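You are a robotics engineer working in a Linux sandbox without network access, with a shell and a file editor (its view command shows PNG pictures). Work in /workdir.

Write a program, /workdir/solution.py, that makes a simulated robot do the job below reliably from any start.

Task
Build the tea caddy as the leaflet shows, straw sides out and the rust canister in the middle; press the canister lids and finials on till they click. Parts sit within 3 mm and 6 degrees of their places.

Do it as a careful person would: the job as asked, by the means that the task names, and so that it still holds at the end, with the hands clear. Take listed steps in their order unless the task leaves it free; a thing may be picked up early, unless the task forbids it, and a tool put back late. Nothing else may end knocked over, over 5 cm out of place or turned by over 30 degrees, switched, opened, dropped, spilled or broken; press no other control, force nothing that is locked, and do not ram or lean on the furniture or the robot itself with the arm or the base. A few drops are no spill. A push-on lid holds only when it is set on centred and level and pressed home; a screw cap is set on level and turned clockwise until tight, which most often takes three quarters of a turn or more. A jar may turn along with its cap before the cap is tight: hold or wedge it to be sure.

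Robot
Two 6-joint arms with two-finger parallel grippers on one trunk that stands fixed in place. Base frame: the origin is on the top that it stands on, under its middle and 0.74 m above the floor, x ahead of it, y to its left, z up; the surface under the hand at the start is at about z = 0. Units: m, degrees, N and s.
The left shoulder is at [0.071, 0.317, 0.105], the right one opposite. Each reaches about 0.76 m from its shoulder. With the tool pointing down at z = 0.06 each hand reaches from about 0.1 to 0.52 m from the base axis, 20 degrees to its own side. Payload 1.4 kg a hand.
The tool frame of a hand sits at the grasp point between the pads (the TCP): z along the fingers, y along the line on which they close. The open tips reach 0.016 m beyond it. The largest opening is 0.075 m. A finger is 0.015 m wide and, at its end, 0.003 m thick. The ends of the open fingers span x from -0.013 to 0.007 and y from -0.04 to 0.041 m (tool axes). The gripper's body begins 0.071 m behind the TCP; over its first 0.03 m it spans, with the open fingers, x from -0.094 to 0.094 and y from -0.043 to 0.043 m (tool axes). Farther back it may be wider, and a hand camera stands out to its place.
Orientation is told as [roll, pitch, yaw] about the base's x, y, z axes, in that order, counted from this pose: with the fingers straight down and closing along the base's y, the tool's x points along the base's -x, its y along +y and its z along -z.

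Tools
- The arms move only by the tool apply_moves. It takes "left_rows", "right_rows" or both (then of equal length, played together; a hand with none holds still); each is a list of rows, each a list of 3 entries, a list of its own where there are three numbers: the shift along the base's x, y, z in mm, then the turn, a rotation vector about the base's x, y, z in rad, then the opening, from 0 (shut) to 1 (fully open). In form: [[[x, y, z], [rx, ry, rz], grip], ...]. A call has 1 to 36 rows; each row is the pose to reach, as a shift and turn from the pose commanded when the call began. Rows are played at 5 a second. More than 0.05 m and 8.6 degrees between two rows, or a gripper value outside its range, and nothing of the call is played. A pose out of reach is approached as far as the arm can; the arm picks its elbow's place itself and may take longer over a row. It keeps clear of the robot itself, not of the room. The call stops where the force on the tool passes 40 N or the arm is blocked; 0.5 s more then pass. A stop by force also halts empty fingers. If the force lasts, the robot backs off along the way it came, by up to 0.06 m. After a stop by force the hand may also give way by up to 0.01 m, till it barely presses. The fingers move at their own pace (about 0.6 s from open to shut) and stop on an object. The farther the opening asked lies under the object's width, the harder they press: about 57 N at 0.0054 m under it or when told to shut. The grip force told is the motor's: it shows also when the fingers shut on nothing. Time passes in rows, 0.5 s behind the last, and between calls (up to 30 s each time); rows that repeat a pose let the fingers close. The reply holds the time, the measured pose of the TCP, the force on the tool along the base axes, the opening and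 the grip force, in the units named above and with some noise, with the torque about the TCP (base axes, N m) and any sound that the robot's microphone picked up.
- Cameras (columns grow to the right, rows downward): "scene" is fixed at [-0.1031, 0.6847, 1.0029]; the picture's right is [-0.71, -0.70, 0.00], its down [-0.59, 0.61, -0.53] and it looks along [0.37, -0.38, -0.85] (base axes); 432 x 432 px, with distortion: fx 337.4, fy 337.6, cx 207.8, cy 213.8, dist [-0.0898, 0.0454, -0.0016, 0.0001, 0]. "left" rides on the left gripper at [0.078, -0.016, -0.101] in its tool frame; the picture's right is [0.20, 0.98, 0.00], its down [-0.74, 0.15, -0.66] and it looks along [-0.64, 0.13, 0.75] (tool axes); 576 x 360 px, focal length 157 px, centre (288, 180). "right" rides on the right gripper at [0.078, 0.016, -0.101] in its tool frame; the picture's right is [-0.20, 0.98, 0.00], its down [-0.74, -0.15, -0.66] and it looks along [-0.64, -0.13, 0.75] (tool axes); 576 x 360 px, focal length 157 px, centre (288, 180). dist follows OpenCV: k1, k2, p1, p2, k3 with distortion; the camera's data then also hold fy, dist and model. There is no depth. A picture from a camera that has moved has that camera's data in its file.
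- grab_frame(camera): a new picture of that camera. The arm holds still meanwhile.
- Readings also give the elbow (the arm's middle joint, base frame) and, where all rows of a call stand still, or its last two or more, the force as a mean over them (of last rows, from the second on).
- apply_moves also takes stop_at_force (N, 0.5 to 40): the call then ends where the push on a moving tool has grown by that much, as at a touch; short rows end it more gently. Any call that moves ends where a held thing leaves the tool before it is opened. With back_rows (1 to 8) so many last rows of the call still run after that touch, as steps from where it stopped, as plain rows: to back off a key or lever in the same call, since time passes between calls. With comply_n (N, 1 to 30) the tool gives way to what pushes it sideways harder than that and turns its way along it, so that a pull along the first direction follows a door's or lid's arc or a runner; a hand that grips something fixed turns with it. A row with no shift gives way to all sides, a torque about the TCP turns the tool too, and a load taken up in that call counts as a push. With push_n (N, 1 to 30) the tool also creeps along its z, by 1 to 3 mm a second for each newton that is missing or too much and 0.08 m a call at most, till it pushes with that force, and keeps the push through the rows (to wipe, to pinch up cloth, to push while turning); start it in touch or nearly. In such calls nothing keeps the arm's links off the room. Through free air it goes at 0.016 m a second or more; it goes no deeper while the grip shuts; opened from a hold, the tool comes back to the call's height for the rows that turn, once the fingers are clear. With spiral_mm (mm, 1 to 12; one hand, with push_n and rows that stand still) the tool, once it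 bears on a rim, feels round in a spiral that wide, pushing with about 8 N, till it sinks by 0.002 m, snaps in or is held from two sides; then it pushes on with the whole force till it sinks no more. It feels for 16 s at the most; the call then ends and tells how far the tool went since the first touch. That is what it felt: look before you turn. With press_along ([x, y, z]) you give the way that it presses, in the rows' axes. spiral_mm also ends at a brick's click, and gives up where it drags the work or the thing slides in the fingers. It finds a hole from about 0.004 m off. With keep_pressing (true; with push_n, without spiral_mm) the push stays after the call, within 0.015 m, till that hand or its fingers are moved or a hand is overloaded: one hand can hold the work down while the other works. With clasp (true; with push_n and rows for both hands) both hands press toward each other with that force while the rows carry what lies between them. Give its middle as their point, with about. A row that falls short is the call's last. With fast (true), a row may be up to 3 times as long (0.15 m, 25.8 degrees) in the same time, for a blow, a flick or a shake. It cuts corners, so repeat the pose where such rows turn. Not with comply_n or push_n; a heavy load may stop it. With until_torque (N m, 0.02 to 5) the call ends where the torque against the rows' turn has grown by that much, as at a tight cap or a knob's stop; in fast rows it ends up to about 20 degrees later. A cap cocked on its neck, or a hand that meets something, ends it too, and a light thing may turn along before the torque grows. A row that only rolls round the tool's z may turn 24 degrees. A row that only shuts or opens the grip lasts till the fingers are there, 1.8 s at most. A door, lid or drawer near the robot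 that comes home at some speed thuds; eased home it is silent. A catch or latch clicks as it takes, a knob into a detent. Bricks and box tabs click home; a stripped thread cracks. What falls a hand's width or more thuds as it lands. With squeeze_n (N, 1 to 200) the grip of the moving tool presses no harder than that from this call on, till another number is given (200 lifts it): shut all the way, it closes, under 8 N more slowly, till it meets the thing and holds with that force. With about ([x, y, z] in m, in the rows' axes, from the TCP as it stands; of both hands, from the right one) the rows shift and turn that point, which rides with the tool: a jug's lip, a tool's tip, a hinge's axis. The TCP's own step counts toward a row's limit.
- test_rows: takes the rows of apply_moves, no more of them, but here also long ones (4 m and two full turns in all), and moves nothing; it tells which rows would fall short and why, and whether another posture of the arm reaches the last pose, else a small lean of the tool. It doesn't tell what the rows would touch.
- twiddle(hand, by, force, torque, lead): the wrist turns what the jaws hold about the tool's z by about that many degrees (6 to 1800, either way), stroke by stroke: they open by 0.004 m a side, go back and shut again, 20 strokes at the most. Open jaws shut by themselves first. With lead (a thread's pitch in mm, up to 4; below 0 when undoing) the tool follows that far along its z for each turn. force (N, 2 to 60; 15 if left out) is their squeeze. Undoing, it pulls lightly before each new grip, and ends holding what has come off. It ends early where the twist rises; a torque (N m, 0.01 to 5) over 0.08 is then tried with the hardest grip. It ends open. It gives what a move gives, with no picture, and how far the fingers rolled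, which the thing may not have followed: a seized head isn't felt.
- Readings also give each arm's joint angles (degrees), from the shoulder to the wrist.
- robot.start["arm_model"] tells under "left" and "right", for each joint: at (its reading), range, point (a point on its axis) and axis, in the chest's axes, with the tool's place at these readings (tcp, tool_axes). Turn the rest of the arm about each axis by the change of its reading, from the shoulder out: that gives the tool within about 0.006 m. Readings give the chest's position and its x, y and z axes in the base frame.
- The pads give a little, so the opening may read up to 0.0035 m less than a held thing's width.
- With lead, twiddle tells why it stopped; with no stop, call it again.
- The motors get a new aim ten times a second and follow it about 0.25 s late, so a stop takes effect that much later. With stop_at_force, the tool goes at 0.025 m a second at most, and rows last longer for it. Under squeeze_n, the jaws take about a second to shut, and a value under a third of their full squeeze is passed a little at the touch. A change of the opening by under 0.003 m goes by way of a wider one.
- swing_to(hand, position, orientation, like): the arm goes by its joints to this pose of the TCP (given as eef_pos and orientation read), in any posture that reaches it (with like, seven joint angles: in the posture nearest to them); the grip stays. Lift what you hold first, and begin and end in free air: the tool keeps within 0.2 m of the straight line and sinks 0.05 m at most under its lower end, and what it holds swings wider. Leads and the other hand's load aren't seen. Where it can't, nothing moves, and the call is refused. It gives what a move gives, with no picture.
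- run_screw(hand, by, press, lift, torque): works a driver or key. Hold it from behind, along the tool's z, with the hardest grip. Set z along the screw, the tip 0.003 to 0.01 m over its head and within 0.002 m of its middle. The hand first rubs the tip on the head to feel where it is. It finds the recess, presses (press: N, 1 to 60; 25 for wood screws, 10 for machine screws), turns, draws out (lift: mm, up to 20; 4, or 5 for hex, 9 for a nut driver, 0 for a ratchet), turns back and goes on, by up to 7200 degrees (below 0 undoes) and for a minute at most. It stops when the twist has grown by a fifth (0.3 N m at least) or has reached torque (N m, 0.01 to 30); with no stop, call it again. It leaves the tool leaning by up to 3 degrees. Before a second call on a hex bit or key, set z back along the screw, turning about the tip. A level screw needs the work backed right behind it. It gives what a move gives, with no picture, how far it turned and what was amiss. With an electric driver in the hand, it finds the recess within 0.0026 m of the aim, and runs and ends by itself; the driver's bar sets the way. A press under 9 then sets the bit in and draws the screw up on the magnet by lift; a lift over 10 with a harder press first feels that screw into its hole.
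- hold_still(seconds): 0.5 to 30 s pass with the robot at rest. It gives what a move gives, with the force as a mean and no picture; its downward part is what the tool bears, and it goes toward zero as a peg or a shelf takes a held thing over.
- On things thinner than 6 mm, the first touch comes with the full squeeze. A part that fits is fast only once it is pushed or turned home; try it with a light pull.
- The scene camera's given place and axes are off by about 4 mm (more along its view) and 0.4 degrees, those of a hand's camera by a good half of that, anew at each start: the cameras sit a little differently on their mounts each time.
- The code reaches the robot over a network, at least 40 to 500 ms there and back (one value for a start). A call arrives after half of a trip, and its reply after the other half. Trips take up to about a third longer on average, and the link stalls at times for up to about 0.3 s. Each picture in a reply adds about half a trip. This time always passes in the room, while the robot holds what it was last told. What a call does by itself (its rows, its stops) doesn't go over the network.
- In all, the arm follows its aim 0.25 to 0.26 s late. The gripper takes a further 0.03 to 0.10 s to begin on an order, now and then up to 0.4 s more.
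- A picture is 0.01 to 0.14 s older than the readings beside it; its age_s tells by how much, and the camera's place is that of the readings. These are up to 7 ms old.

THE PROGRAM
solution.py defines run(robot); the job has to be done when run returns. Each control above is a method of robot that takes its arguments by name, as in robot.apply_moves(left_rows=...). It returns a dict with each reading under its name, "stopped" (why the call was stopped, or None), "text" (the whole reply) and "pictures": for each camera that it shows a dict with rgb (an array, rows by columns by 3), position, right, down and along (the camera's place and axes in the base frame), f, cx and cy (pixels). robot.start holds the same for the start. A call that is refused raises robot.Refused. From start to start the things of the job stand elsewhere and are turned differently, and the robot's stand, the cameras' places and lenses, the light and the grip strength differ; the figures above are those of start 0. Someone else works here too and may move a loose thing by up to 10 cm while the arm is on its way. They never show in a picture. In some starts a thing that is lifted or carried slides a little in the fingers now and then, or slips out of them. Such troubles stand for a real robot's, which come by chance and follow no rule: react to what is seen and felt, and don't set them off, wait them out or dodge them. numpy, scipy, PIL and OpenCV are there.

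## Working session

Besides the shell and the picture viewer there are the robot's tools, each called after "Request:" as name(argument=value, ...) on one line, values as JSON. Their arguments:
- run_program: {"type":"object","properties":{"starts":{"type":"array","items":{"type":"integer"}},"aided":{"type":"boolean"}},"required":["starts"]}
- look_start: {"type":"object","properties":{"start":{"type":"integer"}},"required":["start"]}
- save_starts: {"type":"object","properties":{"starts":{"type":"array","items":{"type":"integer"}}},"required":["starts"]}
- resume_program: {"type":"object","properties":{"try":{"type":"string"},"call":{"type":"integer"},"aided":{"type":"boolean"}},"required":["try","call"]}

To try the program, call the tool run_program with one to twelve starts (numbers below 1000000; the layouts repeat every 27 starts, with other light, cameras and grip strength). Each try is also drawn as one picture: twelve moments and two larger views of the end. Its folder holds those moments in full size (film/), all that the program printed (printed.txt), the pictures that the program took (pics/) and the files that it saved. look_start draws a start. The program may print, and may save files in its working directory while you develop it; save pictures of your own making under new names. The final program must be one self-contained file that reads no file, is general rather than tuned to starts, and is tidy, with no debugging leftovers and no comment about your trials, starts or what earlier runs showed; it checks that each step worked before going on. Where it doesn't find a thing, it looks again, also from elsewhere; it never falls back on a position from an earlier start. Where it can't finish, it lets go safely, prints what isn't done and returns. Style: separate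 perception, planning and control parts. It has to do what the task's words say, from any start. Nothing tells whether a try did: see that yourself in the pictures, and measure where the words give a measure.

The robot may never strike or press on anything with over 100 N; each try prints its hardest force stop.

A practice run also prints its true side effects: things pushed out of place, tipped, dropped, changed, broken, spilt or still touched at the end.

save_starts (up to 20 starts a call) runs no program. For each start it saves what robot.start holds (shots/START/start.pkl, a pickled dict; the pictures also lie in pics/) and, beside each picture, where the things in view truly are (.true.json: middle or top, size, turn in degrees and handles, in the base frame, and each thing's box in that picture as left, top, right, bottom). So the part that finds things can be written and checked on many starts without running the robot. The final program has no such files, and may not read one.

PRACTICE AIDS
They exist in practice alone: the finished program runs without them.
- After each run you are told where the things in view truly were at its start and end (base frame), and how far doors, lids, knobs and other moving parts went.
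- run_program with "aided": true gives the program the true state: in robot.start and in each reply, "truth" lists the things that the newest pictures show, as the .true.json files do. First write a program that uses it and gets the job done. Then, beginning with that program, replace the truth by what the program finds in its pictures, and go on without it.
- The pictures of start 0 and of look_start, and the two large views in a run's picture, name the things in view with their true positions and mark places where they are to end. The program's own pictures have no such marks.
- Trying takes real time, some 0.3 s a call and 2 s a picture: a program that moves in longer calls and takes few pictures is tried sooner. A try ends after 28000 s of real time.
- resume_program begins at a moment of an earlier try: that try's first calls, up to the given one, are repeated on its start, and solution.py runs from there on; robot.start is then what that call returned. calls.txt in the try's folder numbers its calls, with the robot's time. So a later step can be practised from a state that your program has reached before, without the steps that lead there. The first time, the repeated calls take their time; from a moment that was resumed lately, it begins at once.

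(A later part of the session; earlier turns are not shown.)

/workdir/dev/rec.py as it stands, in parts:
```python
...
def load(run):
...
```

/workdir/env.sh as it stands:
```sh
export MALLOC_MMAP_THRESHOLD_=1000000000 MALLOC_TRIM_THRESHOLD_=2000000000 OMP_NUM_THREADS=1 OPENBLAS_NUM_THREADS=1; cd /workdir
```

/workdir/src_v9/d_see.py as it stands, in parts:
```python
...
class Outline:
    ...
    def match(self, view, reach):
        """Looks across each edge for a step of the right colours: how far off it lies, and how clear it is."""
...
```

View /workdir/v/a.png

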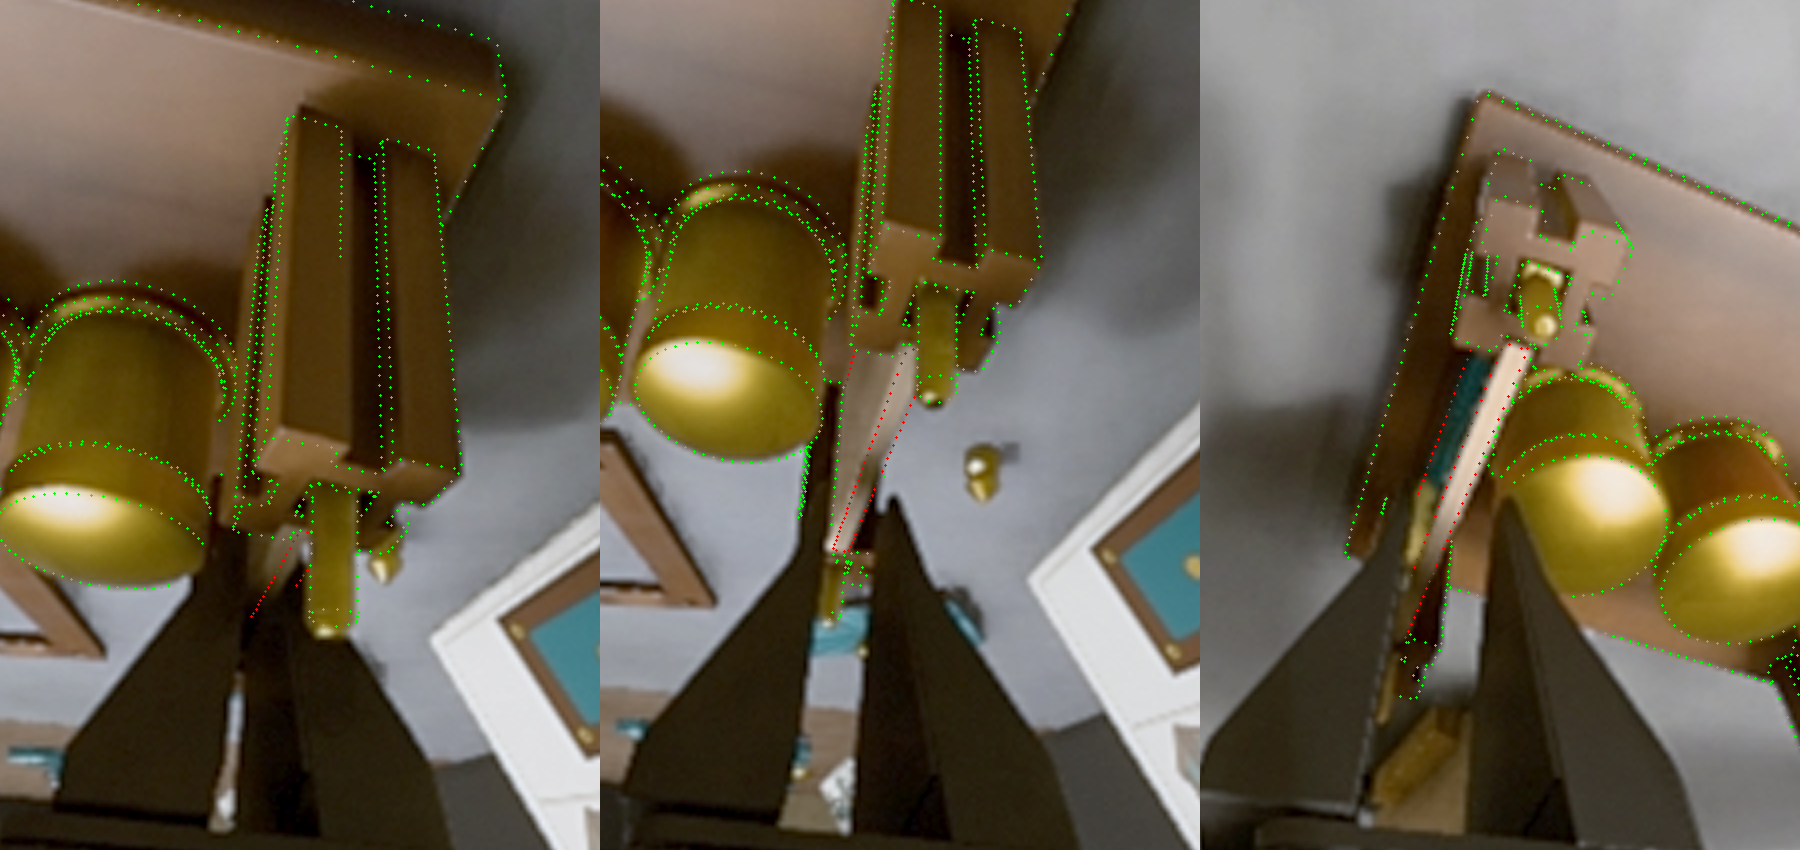

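```bash
. /workdir/env.sh; python - <<'EOF'
import glob,re,numpy as np,collections
R=collections.defaultdict(list)
for f in sorted(glob.glob('runs/0[23]*/log.txt')):
    kind=None; prev=[]
    for l in open(f):
        m=re.match(r"move \('\w+', '([\w ]+)'",l)
        if m: kind=m[1]+(' relay' if "'relay'" in l else ''); prev=[]
        if 'off seat' in l:
            v=np.array(l.split('[')[1].split(']')[0].split(),float); R[kind].append(v)
            if (v[2]>2 or np.linalg.norm(v[:3])>2.7) and kind and 'relay' not in kind and kind not in('finial','canister lid'): print(f[5:-8],kind,l.strip(),[p[:150] for p in prev if 'slid' in p or ' left ' in p])
        prev.append(l.strip())
for k,v in R.items():
    v=np.array(v); print(k,len(v),'z mean %.1f sd %.1f max %.1f'%(v[:,2].mean(),v[:,2].std(),v[:,2].max()),'norm max %.1f'%np.linalg.norm(v[:,:3],axis=1).max())
EOF
grep -h "slid down" runs/0[23]*/log.txt | wc -l;  grep "slid down" runs/0[23]*/log.txt | cut -c6- | tr '\n' ' '
```

```text
022_start62 short panel 445 off seat [ 1.1 -0.3 10.4  0.5 -1.8  0.9] ["426 gripped   err [ 0.2  0.2 -0.3 -0.0  0.0  0.1] F [1 0 0] w 4.2 | left joints allow a turn about the tool's z of: [210.0, -40.0]", "434 TROUBLE out of the left arm's reach", "441 press 0   err [ 0.5 -0.2 10.8  0.0 -0.9  0.0] F [6 0 4] w 4.1 | left joints allow a turn about the tool's z of: [130.0, -110.0]", "443 opened    err [0.0 0.0 0.0 0.0 0.0 0.0] F [0 0 1] w 11.9 | left joints allow a turn about the tool's z of: [130.0, -110.0]", '445 left      err [0.0 0.0 0.0 0.0 0.0 0.0] F [ 0  0 -1] w 11.9 seen True 0.62/0.41/1/n61 miss canister lid,post,golden canister']
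022_start72 short panel 610 off seat [ 4.7  5.0 -0.3  4.6 -3.8  0.3] ["583 gripped   err [-0.3 -0.5  0.3  0.0 -0.1  0.1] F [ 0 -1  1] w 4.2 | left joints allow a turn about the tool's z of: [200.0, -50.0]", "594 entry2    err [-0.1  0.6 -0.4  0.1  0.1 -0.1] F [1 0 0] w 4.2 | left joints allow a turn about the tool's z of: [110.0, -130.0]", "595 down 59.5 err [ 0.2  0.4 -1.8 -0.2 -0.4 -0.0] F [ 5 -3  5] w 4.2 | left joints allow a turn about the tool's z of: [110.0, -130.0]", "596 press 3   err [-0.0  0.8 57.0 -0.2 -0.4  0.2] F [0 0 2] w 4.2 | left joints allow a turn about the tool's z of: [110.0, -130.0]", "602 entry2    err [-0.3 -0.1  0.6 -0.1  0.1 -0.2] F [ 2 -2  2] w 4.2 | left joints allow a turn about the tool's z of: [110.0, -130.0]", "603 down 59.5 err [-0.6  0.5 -6.9  0.1  0.2 -0.0] F [ 1 -1  1] w 4.2 | left joints allow a turn about the tool's z of: [110.0, -130.0]", "604 down 3    err [0.0 0.8 3.3 0.1 0.2 0.2] F [ 2 -2  2] w 4.2 | left joints allow a turn about the tool's z of: [110.0, -130.0]", "605 down -2   err [ 0.3  0.5 -1.0  0.0  0.1  0.0] F [ 2 -1  2] w 4.2 | left joints allow a turn about the tool's z of: [110.0, -130.0]", "606 press 0   err [ 0.3  0.8 -0.8  0.0  0.1  0.0] F [-1 -1 -2] w 4.2 | left joints allow a turn about the tool's z of: [110.0, -130.0]", "608 opened    err [0.0 0.0 0.0 0.0 0.0 0.0] F [ 0  1 -1] w 12.1 | left joints allow a turn about the tool's z of: [110.0, -130.0]", '610 left      err [0.0 0.0 0.0 0.0 0.0 0.0] F [-1  1 -2] w 12.1 seen True 0.68/0.39/7/n80 miss post,teal canister']
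023_start38 rust canister 88 off seat [-0.2  0.9  2.1  0.4 -0.1  0.1] ["70 gripped   err [-0.3 -0.3 -0.8 -0.2  0.0  0.0] F [0 1 0] w 39.4 | left joints allow a turn about the tool's z of: [10.0, -50.0]", "79 entry2    err [-0.4  0.2  0.1 -0.0  0.1 -0.1] F [-2  0 -2] w 38.9 | left joints allow a turn about the tool's z of: [50.0, -200.0]", "80 down 2.9  err [ 0.1  0.5 -1.7  0.2  0.0  0.2] F [ 2 -1  6] w 38.9 | left joints allow a turn about the tool's z of: [50.0, -200.0]", "81 down -2   err [ 0.0 -0.2  1.8  0.2 -0.1 -0.1] F [ 4 -1  4] w 38.9 | left joints allow a turn about the tool's z of: [50.0, -200.0]", "82 press 3   err [-0.2 -0.5  1.7  0.2 -0.1  0.1] F [1 0 2] w 38.9 | left joints allow a turn about the tool's z of: [50.0, -200.0]", "83 press 6   err [-0.6 -0.9  1.1  0.1 -0.0  0.1] F [-1  2  4] w 38.9 | left joints allow a turn about the tool's z of: [50.0, -200.0]", "84 press 0   err [-0.1  0.1  1.9  0.4 -0.2  0.2] F [0 0 0] w 38.9 | left joints allow a turn about the tool's z of: [50.0, -200.0]", "86 opened    err [0.0 0.0 0.0 0.0 0.0 0.0] F [-6  3 -1] w 50.3 | left joints allow a turn about the tool's z of: [50.0, -200.0]", '88 left      err [0.0 0.0 0.0 0.0 0.0 0.0] F [ 0  0 -2] w 47.6 seen True 0.80/0.33/0/n126']
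023_start38 post 389 off seat [-3.3  0.0  1.2  0.2  0.8  0.1] ["370 gripped   err [ 1.6  0.9  2.4  0.2 -0.3  0.1] F [2 1 2] w 23.5 | left joints allow a turn about the tool's z of: [150.0, -80.0]", "379 down 78.3 err [-2.1  0.8 -6.4  0.0 -0.0 -0.2] F [1 0 0] w 23.5 | left joints allow a turn about the tool's z of: [150.0, -100.0]", "380 entry2    err [-1.9  0.9 -0.5  0.1  0.2 -0.1] F [ 1 -1  1] w 23.5 | left joints allow a turn about the tool's z of: [150.0, -90.0]", "381 down 56.3 err [-2.5  0.9  0.2  0.1  0.0 -0.0] F [ 0 -2  6] w 23.5 | left joints allow a turn about the tool's z of: [150.0, -90.0]", "382 press 3   err [-3.8  0.7 52.9 -0.1  0.1 -0.1] F [-3  1 -2] w 23.5 | left joints allow a turn about the tool's z of: [150.0, -100.0]", "383 down 3    err [-2.9 -0.0 10.4 -0.1 -0.3 -0.1] F [1 0 5] w 23.5 | left joints allow a turn about the tool's z of: [150.0, -90.0]", "384 down -2   err [-2.8 -0.4  1.4 -0.1  0.5 -0.3] F [ 1 -1  3] w 23.5 | left joints allow a turn about the tool's z of: [150.0, -100.0]", "385 press 0   err [-3.6  0.1  0.7 -0.0  0.5 -0.4] F [0 0 0] w 23.5 | left joints allow a turn about the tool's z of: [150.0, -100.0]", "387 opened    err [0.0 0.0 0.0 0.0 0.0 0.0] F [ 1 -2  1] w 31.0 | left joints allow a turn about the tool's z of: [150.0, -100.0]", '389 left      err [0.0 0.0 0.0 0.0 0.0 0.0] F [ 0  0 -1] w 31.0 seen True 0.74/0.68/2/n103 miss golden canister']
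023_start38 long panel 558 off seat [ 1.0 -1.1  2.1 -0.4 -0.1  0.2] ["536 gripped   err [-0.5  0.0 -0.4 -0.3  0.3  0.2] F [1 1 1] w 4.1 | left joints allow a turn about the tool's z of: [140.0, -100.0]", "548 entry2    err [-1.0 -0.0 -0.3 -0.1  0.1 -0.0] F [-1  0 -1] w 4.1 | left joints allow a turn about the tool's z of: [220.0, -30.0]", "549 down 59.5 err [-1.0 -0.5 -5.7 -0.2  0.1 -0.0] F [0 1 1] w 4.1 | left joints allow a turn about the tool's z of: [220.0, -30.0]", "550 down 3    err [-0.0  0.2  2.8  0.1  0.1  0.0] F [0 1 0] w 4.1 | left joints allow a turn about the tool's z of: [220.0, -30.0]", "551 down -2   err [ 0.6 -0.8  2.2 -0.3 -0.1  0.0] F [3 1 5] w 4.1 | left joints allow a turn about the tool's z of: [220.0, -30.0]", "552 press 3   err [ 0.2 -0.6  2.0 -0.2 -0.0 -0.1] F [1 0 2] w 4.1 | left joints allow a turn about the tool's z of: [220.0, -30.0]", "553 press 6   err [-0.2 -0.3  1.3 -0.1  0.1 -0.1] F [0 0 4] w 4.1 | left joints allow a turn about the tool's z of: [220.0, -30.0]", "554 press 0   err [ 0.3 -1.0  1.7 -0.3 -0.0 -0.0] F [ 0  1 -1] w 4.1 | left joints allow a turn about the tool's z of: [220.0, -30.0]", "556 opened    err [0.0 0.0 0.0 0.0 0.0 0.0] F [-1 -1  0] w 12.1 | left joints allow a turn about the tool's z of: [220.0, -30.0]", '558 left      err [0.0 0.0 0.0 0.0 0.0 0.0] F [-1  0 -2] w 12.1 seen True 0.95/0.81/0/n66 miss teal canister']
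023_start39 post 384 off seat [-1.4 -8.2 -1.8 -0.3  2.2  3.0] ["365 gripped   err [-0.0  0.6  0.7 -0.1 -0.2  0.0] F [-2  1  0] w 23.0 | left joints allow a turn about the tool's z of: [130.0, -110.0]", "374 down 78.3 err [ 0.4  0.3 -5.5 -0.0 -0.2  0.1] F [1 1 0] w 23.0 | left joints allow a turn about the tool's z of: [150.0, -90.0]", "375 entry2    err [ 0.7 -0.8  0.8 -0.0 -0.2 -0.0] F [1 1 1] w 23.0 | left joints allow a turn about the tool's z of: [150.0, -90.0]", "376 down 56.3 err [ 0.7 -0.2 -0.6 -0.2 -0.6 -0.0] F [ 3 -3  7] w 23.0 | left joints allow a turn about the tool's z of: [150.0, -90.0]", "377 press 3   err [ 0.4 -0.0 53.2 -0.0 -0.3 -0.0] F [ 0 -1  1] w 23.0 | left joints allow a turn about the tool's z of: [150.0, -90.0]", "378 down 3    err [-0.0  0.1  3.0  0.1  0.3 -0.1] F [ 0 -1  2] w 23.0 | left joints allow a turn about the tool's z of: [150.0, -90.0]", "379 down -2   err [ 0.1 -0.0 -0.4 -0.1 -0.1 -0.0] F [ 1 -1  2] w 23.0 | left joints allow a turn about the tool's z of: [150.0, -90.0]", "380 press 0   err [ 0.0 -0.1 -0.4 -0.1 -0.1 -0.1] F [2 0 1] w 23.0 | left joints allow a turn about the tool's z of: [150.0, -90.0]", "382 opened    err [0.0 0.0 0.0 0.0 0.0 0.0] F [-1 -1  0] w 31.3 | left joints allow a turn about the tool's z of: [150.0, -90.0]", '384 left      err [0.0 0.0 0.0 0.0 0.0 0.0] F [-2  1 -1] w 31.3 seen True 0.68/0.57/8/n25']
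023_start39 post 419 off seat [-0.1 -8.2 -1.7 -0.8  1.6  3.6] ["396 gripped   err [ 0.1  1.8  1.3  0.7 -0.1 -0.1] F [0 0 0] w 23.3 | left joints allow a turn about the tool's z of: [160.0, -90.0]", "409 entry2    err [-0.0 -0.0  0.5 -0.0 -0.0 -0.0] F [-1  0  0] w 23.3 | left joints allow a turn about the tool's z of: [160.0, -90.0]", "410 down 78.3 err [-0.6  0.3 -5.3 -0.0 -0.0  0.0] F [ 2 -1  2] w 23.3 | left joints allow a turn about the tool's z of: [160.0, -90.0]", "411 entry2    err [-1.6  0.8 -1.2 -0.0 -0.0 -0.0] F [0 0 1] w 23.3 | left joints allow a turn about the tool's z of: [160.0, -90.0]", "412 down 56.3 err [-0.6  0.2 -5.0  0.1  0.3  0.0] F [1 0 1] w 23.3 | left joints allow a turn about the tool's z of: [160.0, -90.0]", "413 down 3    err [-0.7  0.1  3.7 -0.2  0.0  0.1] F [0 0 0] w 23.3 | left joints allow a turn about the tool's z of: [160.0, -90.0]", "414 down -2   err [-0.9 -0.1 -0.5 -0.2 -0.1 -0.0] F [0 0 4] w 23.3 | left joints allow a turn about the tool's z of: [160.0, -90.0]", "415 press 0   err [-0.9 -0.2 -0.4 -0.3 -0.1  0.0] F [1 0 0] w 23.3 | left joints allow a turn about the tool's z of: [160.0, -90.0]", "417 opened    err [0.0 0.0 0.0 0.0 0.0 0.0] F [-1  0 -3] w 31.3 | left joints allow a turn about the tool's z of: [160.0, -90.0]", '419 left      err [0.0 0.0 0.0 0.0 0.0 0.0] F [-2  2 -2] w 31.3 seen True 0.56/0.62/8/n39']
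028_start59 short panel 599 off seat [ 0.1 -1.0  2.2 -0.2 -0.1 -0.3] ["579 gripped   err [-0.4 -0.6  0.1 -0.2  0.2 -0.2] F [-1 -1  1] w 4.2 | left joints allow a turn about the tool's z of: [150.0, -100.0]", "589 entry2    err [-0.2  0.7 -0.1  0.1 -0.1  0.3] F [1 2 0] w 4.1 | left joints allow a turn about the tool's z of: [240.0, -30.0]", "590 down 59.5 err [-1.1  0.6 -5.7 -0.2  0.1 -0.1] F [-1  0  1] w 4.1 | left joints allow a turn about the tool's z of: [230.0, -30.0]", "591 down 3    err [-0.8  0.6  2.3 -0.1  0.4  0.3] F [ 0 -1  3] w 4.1 | left joints allow a turn about the tool's z of: [100.0, -20.0]", "592 down -2   err [-0.6 -0.7  1.6 -0.5  0.3  0.1] F [0 0 6] w 4.1 | left joints allow a turn about the tool's z of: [90.0, -20.0]", "593 press 3   err [-0.8 -0.3  2.0 -0.5  0.3 -0.0] F [ 1 -1  3] w 4.1 | left joints allow a turn about the tool's z of: [90.0, -20.0]", "594 press 6   err [-0.9  0.1  1.4 -0.6  0.1 -0.3] F [ 0 -3  6] w 4.1 | left joints allow a turn about the tool's z of: [90.0, -20.0]", "595 press 0   err [-0.5 -0.6  2.2 -1.0  0.1 -0.4] F [0 0 1] w 4.1 | left joints allow a turn about the tool's z of: [90.0, -20.0]", "597 opened    err [0.0 0.0 0.0 0.0 0.0 0.0] F [ 0 -1 -1] w 12.0 | left joints allow a turn about the tool's z of: [90.0, -20.0]", '599 left      err [0.0 0.0 0.0 0.0 0.0 0.0] F [-1  0 -2] w 12.0 seen True 1.00/0.87/1/n36 miss golden canister']
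034_start53 post 427 off seat [-1.2  0.5  2.3  0.1 -0.9  0.4] ["399 gripped   err [-0.5 -0.4  1.0 -0.0  0.0  0.3] F [-2 -2  1] w 23.3 | left joints allow a turn about the tool's z of: [120.0, -110.0]", "408 down 78.3 err [ 1.1  0.7 -4.2 -0.1  0.0  0.3] F [ 1 -1  0] w 23.3 | left joints allow a turn about the tool's z of: [150.0, -100.0]", "409 entry2    err [ 0.9  0.6  2.1 -0.0  0.1  0.2] F [2 0 0] w 23.3 | left joints allow a turn about the tool's z of: [150.0, -100.0]", "410 down 56.3 err [ 0.9  0.6 -0.7 -0.0 -0.0  0.1] F [1 0 4] w 23.3 | left joints allow a turn about the tool's z of: [150.0, -100.0]", "411 press 3   err [ 0.6  0.8 54.3  0.1  0.4  0.1] F [0 0 1] w 23.3 | left joints allow a turn about the tool's z of: [150.0, -100.0]", "416 entry2    err [1.8 1.4 1.6 0.3 0.1 0.2] F [ 3 -3  2] w 23.4 | left joints allow a turn about the tool's z of: [150.0, -100.0]", "417 down 56.3 err [ 0.3  0.1 -0.7  0.1  0.0  0.0] F [2 0 4] w 23.4 | left joints allow a turn about the tool's z of: [150.0, -100.0]", "418 press 3   err [ 0.0  0.9 53.1  0.4  0.4 -0.1] F [-2  1 -2] w 23.4 | left joints allow a turn about the tool's z of: [150.0, -100.0]", "419 down 3    err [-0.0  0.2  7.6  0.2  0.3 -0.1] F [-1  1  2] w 23.4 | left joints allow a turn about the tool's z of: [150.0, -100.0]", "420 down -2   err [ 0.3  0.5  4.3  0.2  0.2 -0.1] F [-2  0  2] w 23.4 | left joints allow a turn about the tool's z of: [150.0, -100.0]", "421 press 3   err [ 0.3  0.7  4.3  0.3  0.3 -0.1] F [-2  1 -1] w 23.4 | left joints allow a turn about the tool's z of: [150.0, -100.0]", "422 press 6   err [ 0.3  0.5  4.0  0.6  0.6 -0.2] F [ 1 -1  3] w 23.4 | left joints allow a turn about the tool's z of: [150.0, -100.0]", "423 press 0   err [ 0.5  0.4  4.2  0.5  0.7 -0.2] F [-2  0  0] w 23.4 | left joints allow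 a turn about the tool's z of: [150.0, -100.0]", '423 slid down 4.2', "425 opened    err [0.0 0.0 0.0 0.0 0.0 0.0] F [-1  0  1] w 31.0 | left joints allow a turn about the tool's z of: [150.0, -100.0]", '427 left      err [0.0 0.0 0.0 0.0 0.0 0.0] F [-3  1 -2] w 31.0 seen True 0.85/0.67/8/n104']
034_start78 post 489 off seat [-2.9 -0.5  0.6 -0.7  0.7 -0.5] ["468 gripped   err [ 0.1 -0.1  0.0 -0.0  0.0 -0.1] F [2 0 0] w 23.2 | left joints allow a turn about the tool's z of: [80.0, -150.0]", "477 down 78.3 err [-1.2  0.9 -6.0 -0.0  0.1 -0.1] F [ 2 -3  3] w 23.2 | left joints allow a turn about the tool's z of: [170.0, -70.0]", "478 entry2    err [-1.4  0.5  0.2  0.1  0.0 -0.1] F [0 0 1] w 23.2 | left joints allow a turn about the tool's z of: [170.0, -70.0]", "479 down 56.3 err [-2.0  0.7  0.6 -0.3 -0.1 -0.5] F [-1 -2  3] w 23.2 | left joints allow a turn about the tool's z of: [170.0, -70.0]", "480 press 3   err [-2.9  0.7 52.3 -0.1  0.2 -0.3] F [ 1  0 -1] w 23.2 | left joints allow a turn about the tool's z of: [170.0, -70.0]", "481 down 3    err [-1.0  0.5 12.3 -0.3 -0.3 -0.1] F [-1  1  4] w 23.2 | left joints allow a turn about the tool's z of: [170.0, -70.0]", "482 down -2   err [-0.8  0.4  5.2 -0.3 -0.3 -0.3] F [0 0 4] w 23.2 | left joints allow a turn about the tool's z of: [170.0, -70.0]", "483 press 3   err [-1.5  0.5  4.6 -0.3 -0.3 -0.3] F [ 1 -1  2] w 23.2 | left joints allow a turn about the tool's z of: [170.0, -70.0]", "484 press 6   err [-1.9  0.6  3.8 -0.4 -0.2 -0.4] F [1 0 2] w 23.2 | left joints allow a turn about the tool's z of: [170.0, -70.0]", "485 press 0   err [-1.5  0.2  4.2 -0.5 -0.3 -0.3] F [ 0  1 -1] w 23.2 | left joints allow a turn about the tool's z of: [170.0, -70.0]", '485 slid down 4.2', "487 opened    err [0.0 0.0 0.0 0.0 0.0 0.0] F [ 2 -2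  2] w 31.1 | left joints allow a turn about the tool's z of: [170.0, -70.0]", '489 left      err [0.0 0.0 0.0 0.0 0.0 0.0] F [ 0  0 -2] w 31.1 seen False 0.35/0.28/2/n43 miss post']
rust canister 38 z mean 0.8 sd 0.6 max 2.1 norm max 2.3
golden canister 36 z mean -0.2 sd 0.5 max 0.8 norm max 1.7
canister lid relay 72 z mean -0.0 sd 0.6 max 1.7 norm max 3.7
canister lid 108 z mean -0.1 sd 0.5 max 1.5 norm max 2.1
teal canister 36 z mean 0.1 sd 0.7 max 1.7 norm max 1.8
post 140 z mean 0.1 sd 0.6 max 2.3 norm max 8.5
long panel 62 z mean 0.1 sd 0.7 max 2.1 norm max 2.6
short panel 64 z mean 0.1 sd 1.4 max 10.4 norm max 10.5
collar 30 z mean -0.4 sd 0.3 max 0.2 norm max 1.6
finial 117 z mean 0.4 sd 0.6 max 2.9 norm max 3.4
short panel relay 20 z mean -0.2 sd 0.5 max 1.0 norm max 3.5
finial relay 7 z mean -0.2 sd 0.5 max 0.9 norm max 2.9
sunburst lid 28 z mean 0.6 sd 0.4 max 1.5 norm max 1.6
post relay 26 z mean 0.3 sd 0.7 max 1.6 norm max 3.0
teal canister relay 6 z mean -0.3 sd 0.5 max 0.6 norm max 3.6
rust canister relay 7 z mean 0.4 sd 0.9 max 2.2 norm max 2.9
sunburst lid relay 6 z mean 0.3 sd 0.3 max 0.8 norm max 1.8
long panel relay 19 z mean 0.3 sd 0.5 max 1.1 norm max 2.7
12
027_start32/log.txt:763 slid down 4.1 027_start38/log.txt:380 slid down 3.4 027_start38/log.txt:443 slid down 3.5 027_start38/log.txt:510 slid down 2.7 034_start53/log.txt:423 slid down 4.2 034_start78/log.txt:485 slid down 4.2 034_start86/log.txt:653 slid down 3.7 037_start11/log.txt:521 slid down 4.0 037_start11/log.txt:672 slid down 3.3 037_start11/log.txt:844 slid down 3.7 037_start2/log.txt:240 slid down 3.6 037_start2/log.txt:1245 slid down 5.6 
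```

```bash
. /workdir/env.sh; for s in 102 104 105 106 107; do python - <<EOF
import glob,json,numpy as np
F=sorted(glob.glob('runs/038_start$s/pics/*.json'),key=lambda f:int(f.split('/')[-1].split('_')[0]))
F=[f for f in F if 'true' not in f]
print($s,len(F))
if $s==107: print(' '.join('%s%s:%d,%d,%d'%(f.split('/')[-1].split('_')[0],f.split('_')[-1][0],*np.array(json.load(open(f))['position'])*100) for f in F[15::2]))
EOF
done
```

```text
102 213
104 212
105 213
106 203
107 279
041l:37,44,20 045l:39,45,13 060l:16,21,24 067l:16,21,15 076l:14,34,23 080l:14,34,13 091l:20,17,24 099l:20,18,15 107l:29,54,20 111l:30,55,13 120l:20,22,24 128l:20,22,14 143l:7,14,23 149l:7,14,12 163l:18,25,23 170l:18,24,17 186r:28,-21,23 190r:28,-21,12 200r:10,-7,18 208r:9,-7,15 220l:9,6,16 233l:9,7,14 240l:20,24,18 247l:21,22,18 254l:23,21,18 262l:21,22,18 269l:23,21,18 279l:21,22,18 288l:21,22,23 297l:21,22,17 309r:43,-13,17 314r:44,-11,8 325r:8,-11,14 334r:8,-11,10 343l:9,6,16 354l:9,7,14 360l:21,30,18 369l:23,31,18 379l:21,30,18 385l:23,31,18 393l:21,30,18 403l:23,31,18 411l:21,30,23 420l:21,30,18 427l:23,31,18 434l:21,30,18 443l:23,31,18 450l:21,30,18 457l:23,31,18 465l:21,30,18 473l:23,31,18 480l:21,30,18 489l:23,31,18 496l:21,30,18 506l:23,31,18 515l:21,30,18 522l:23,31,18 534l:11,10,12 542l:15,12,23 546l:15,12,12 554l:21,30,23 560l:21,30,18 567l:23,31,18 575l:21,30,17 588l:8,45,22 592l:8,45,14 601l:24,30,25 609l:24,30,21 615l:24,30,21 624l:24,30,16 636l:37,48,20 641l:38,49,13 649l:18,15,23 657l:18,15,19 666l:18,15,14 676l:42,45,18 681l:44,46,12 692l:7,18,23 704l:7,18,13 740l:45,60,13 747l:47,61,7 761l:8,7,12 769l:9,7,9 776l:17,9,18 784l:17,8,16 791l:14,32,24 802l:14,32,22 811l:14,32,20 817l:30,38,19 825l:30,37,18 832l:19,31,23 840l:19,31,20 845l:30,53,20 852l:30,53,19 857l:16,15,25 867l:16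,15,24 880l:16,15,21 886l:38,38,20 895l:38,38,19 900l:30,30,24 911l:30,30,20 918l:42,38,19 926l:42,38,19 932l:21,17,24 941l:21,17,21 946l:33,6,15 955l:33,6,14 961l:30,30,21 969l:31,30,22 978l:30,31,15 983l:41,42,23 992l:30,25,22 996l:30,25,11 1004l:14,30,22 1013l:14,30,20 1021l:35,19,22 1025l:36,18,11 1035l:23,30,22 1042l:23,30,20 1050l:46,28,21 1055l:48,28,11 1067l:12,23,22 1074l:12,24,20 1080l:40,14,20 1085l:41,14,11 1093l:20,20,21 1103l:20,20,20 1110l:21,22,19 1117l:38,12,20 1121l:39,11,12 1133l:16,19,23 1140l:16,19,20
```

```bash
. /workdir/env.sh; python - <<'EOF'
import glob,json,numpy as np,cv2
F=sorted(glob.glob('runs/038_start107/pics/*_left.json'),key=lambda f:int(f.split('/')[-1].split('_')[0]))
F=[f for f in F if 225<=int(f.split('/')[-1].split('_')[0])<=580]
print(' '.join('%s:%.0f'%(f.split('/')[-1].split('_')[0],np.array(json.load(open(f))['position'])[2]*1000) for f in F))
T=[]
for n in (233,240,247,254,297,360,369,379,393,554,567,575):
    im=cv2.imread(f'runs/038_start107/pics/{n}_left.png')[40:270,170:420]; im=cv2.resize(im,None,fx=1.8,fy=1.8,interpolation=cv2.INTER_CUBIC); cv2.putText(im,str(n),(4,14),0,.5,(0,255,255),1); T.append(im)
cv2.imwrite('v/a.png',np.vstack([np.hstack(T[i:i+4]) for i in range(0,12,4)]))
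EOF
awk '$1>=195 && $1<=300' runs/038_start107/calls.txt | awk '{printf "%s:%s:%s ", $1,$2,substr($4,1,1)}'
```

```text
233:149 236:230 240:188 244:183 247:188 251:183 254:188 259:182 262:189 266:182 269:189 276:182 279:187 284:182 288:232 291:187 297:177 300:209 341:235 343:162 346:129 354:149 357:234 360:186 366:182 369:187 376:182 379:186 382:182 385:187 390:182 393:188 400:182 403:187 407:181 411:232 415:188 420:181 423:186 427:182 430:187 434:181 437:186 443:181 446:187 450:182 453:187 457:181 460:187 465:182 469:187 473:182 476:187 480:182 483:187 489:181 492:188 496:182 500:186 506:181 509:187 515:182 518:186 522:182 528:186 534:125 537:155 542:235 544:160 546:125 551:150 554:235 557:188 560:184 564:188 567:183 570:188 575:179 578:210
195:271.3:g 196:272.3:a 197:273.1:a 198:273.9:a 199:274.7:a 200:275.5:a 201:277.0:a 202:278.0:a 203:279.4:a 204:279.5:g 205:279.9:t 206:284.9:a 207:284.9:g 208:286.7:a 209:287.5:a 210:287.6:g 211:288.7:a 212:290.3:a 213:291.3:a 214:291.4:g 215:292.8:a 216:294.6:a 217:294.7:g 218:295.9:a 219:297.5:a 220:298.5:a 221:298.6:g 222:299.9:a 223:301.5:a 224:301.6:g 225:302.6:a 226:304.2:a 227:305.2:a 228:305.3:g 229:306.7:a 230:308.5:a 231:308.6:g 232:309.7:a 233:311.3:a 234:312.3:a 235:312.4:g 236:313.7:a 237:315.5:a 238:315.6:g 239:316.8:a 240:317.6:a 241:318.4:a 242:320.0:a 243:321.0:a 244:321.1:g 245:322.3:a 246:324.1:a 247:324.2:g 248:325.3:a 249:326.1:a 250:327.7:a 251:328.7:a 252:328.8:g 253:330.4:a 254:330.5:t 255:331.9:a 256:332.0:g 257:333.7:a 258:334.5:a 259:334.6:g 260:336.7:a 261:337.7:a 262:338.7:a 263:339.9:a 264:340.0:g 265:341.3:a 266:342.7:a 267:342.8:g 268:343.5:t 269:343.9:t 270:344.0:t 271:344.1:t 272:348.2:a 273:355.6:a 274:356.6:a 275:356.7:g 276:358.4:a 277:358.5:g 278:359.6:a 279:361.2:a 280:361.3:g 281:362.2:a 282:363.0:a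 283:364.0:a 284:364.8:a 285:366.3:a 286:367.5:a 287:368.9:a 288:369.1:g 289:369.4:t 290:373.6:a 291:373.7:g 292:375.3:a 293:376.5:a 294:377.8:a 295:378.8:a 296:378.9:g 297:380.2:a 298:381.6:a 299:381.7:g 300:382.5:t 
```

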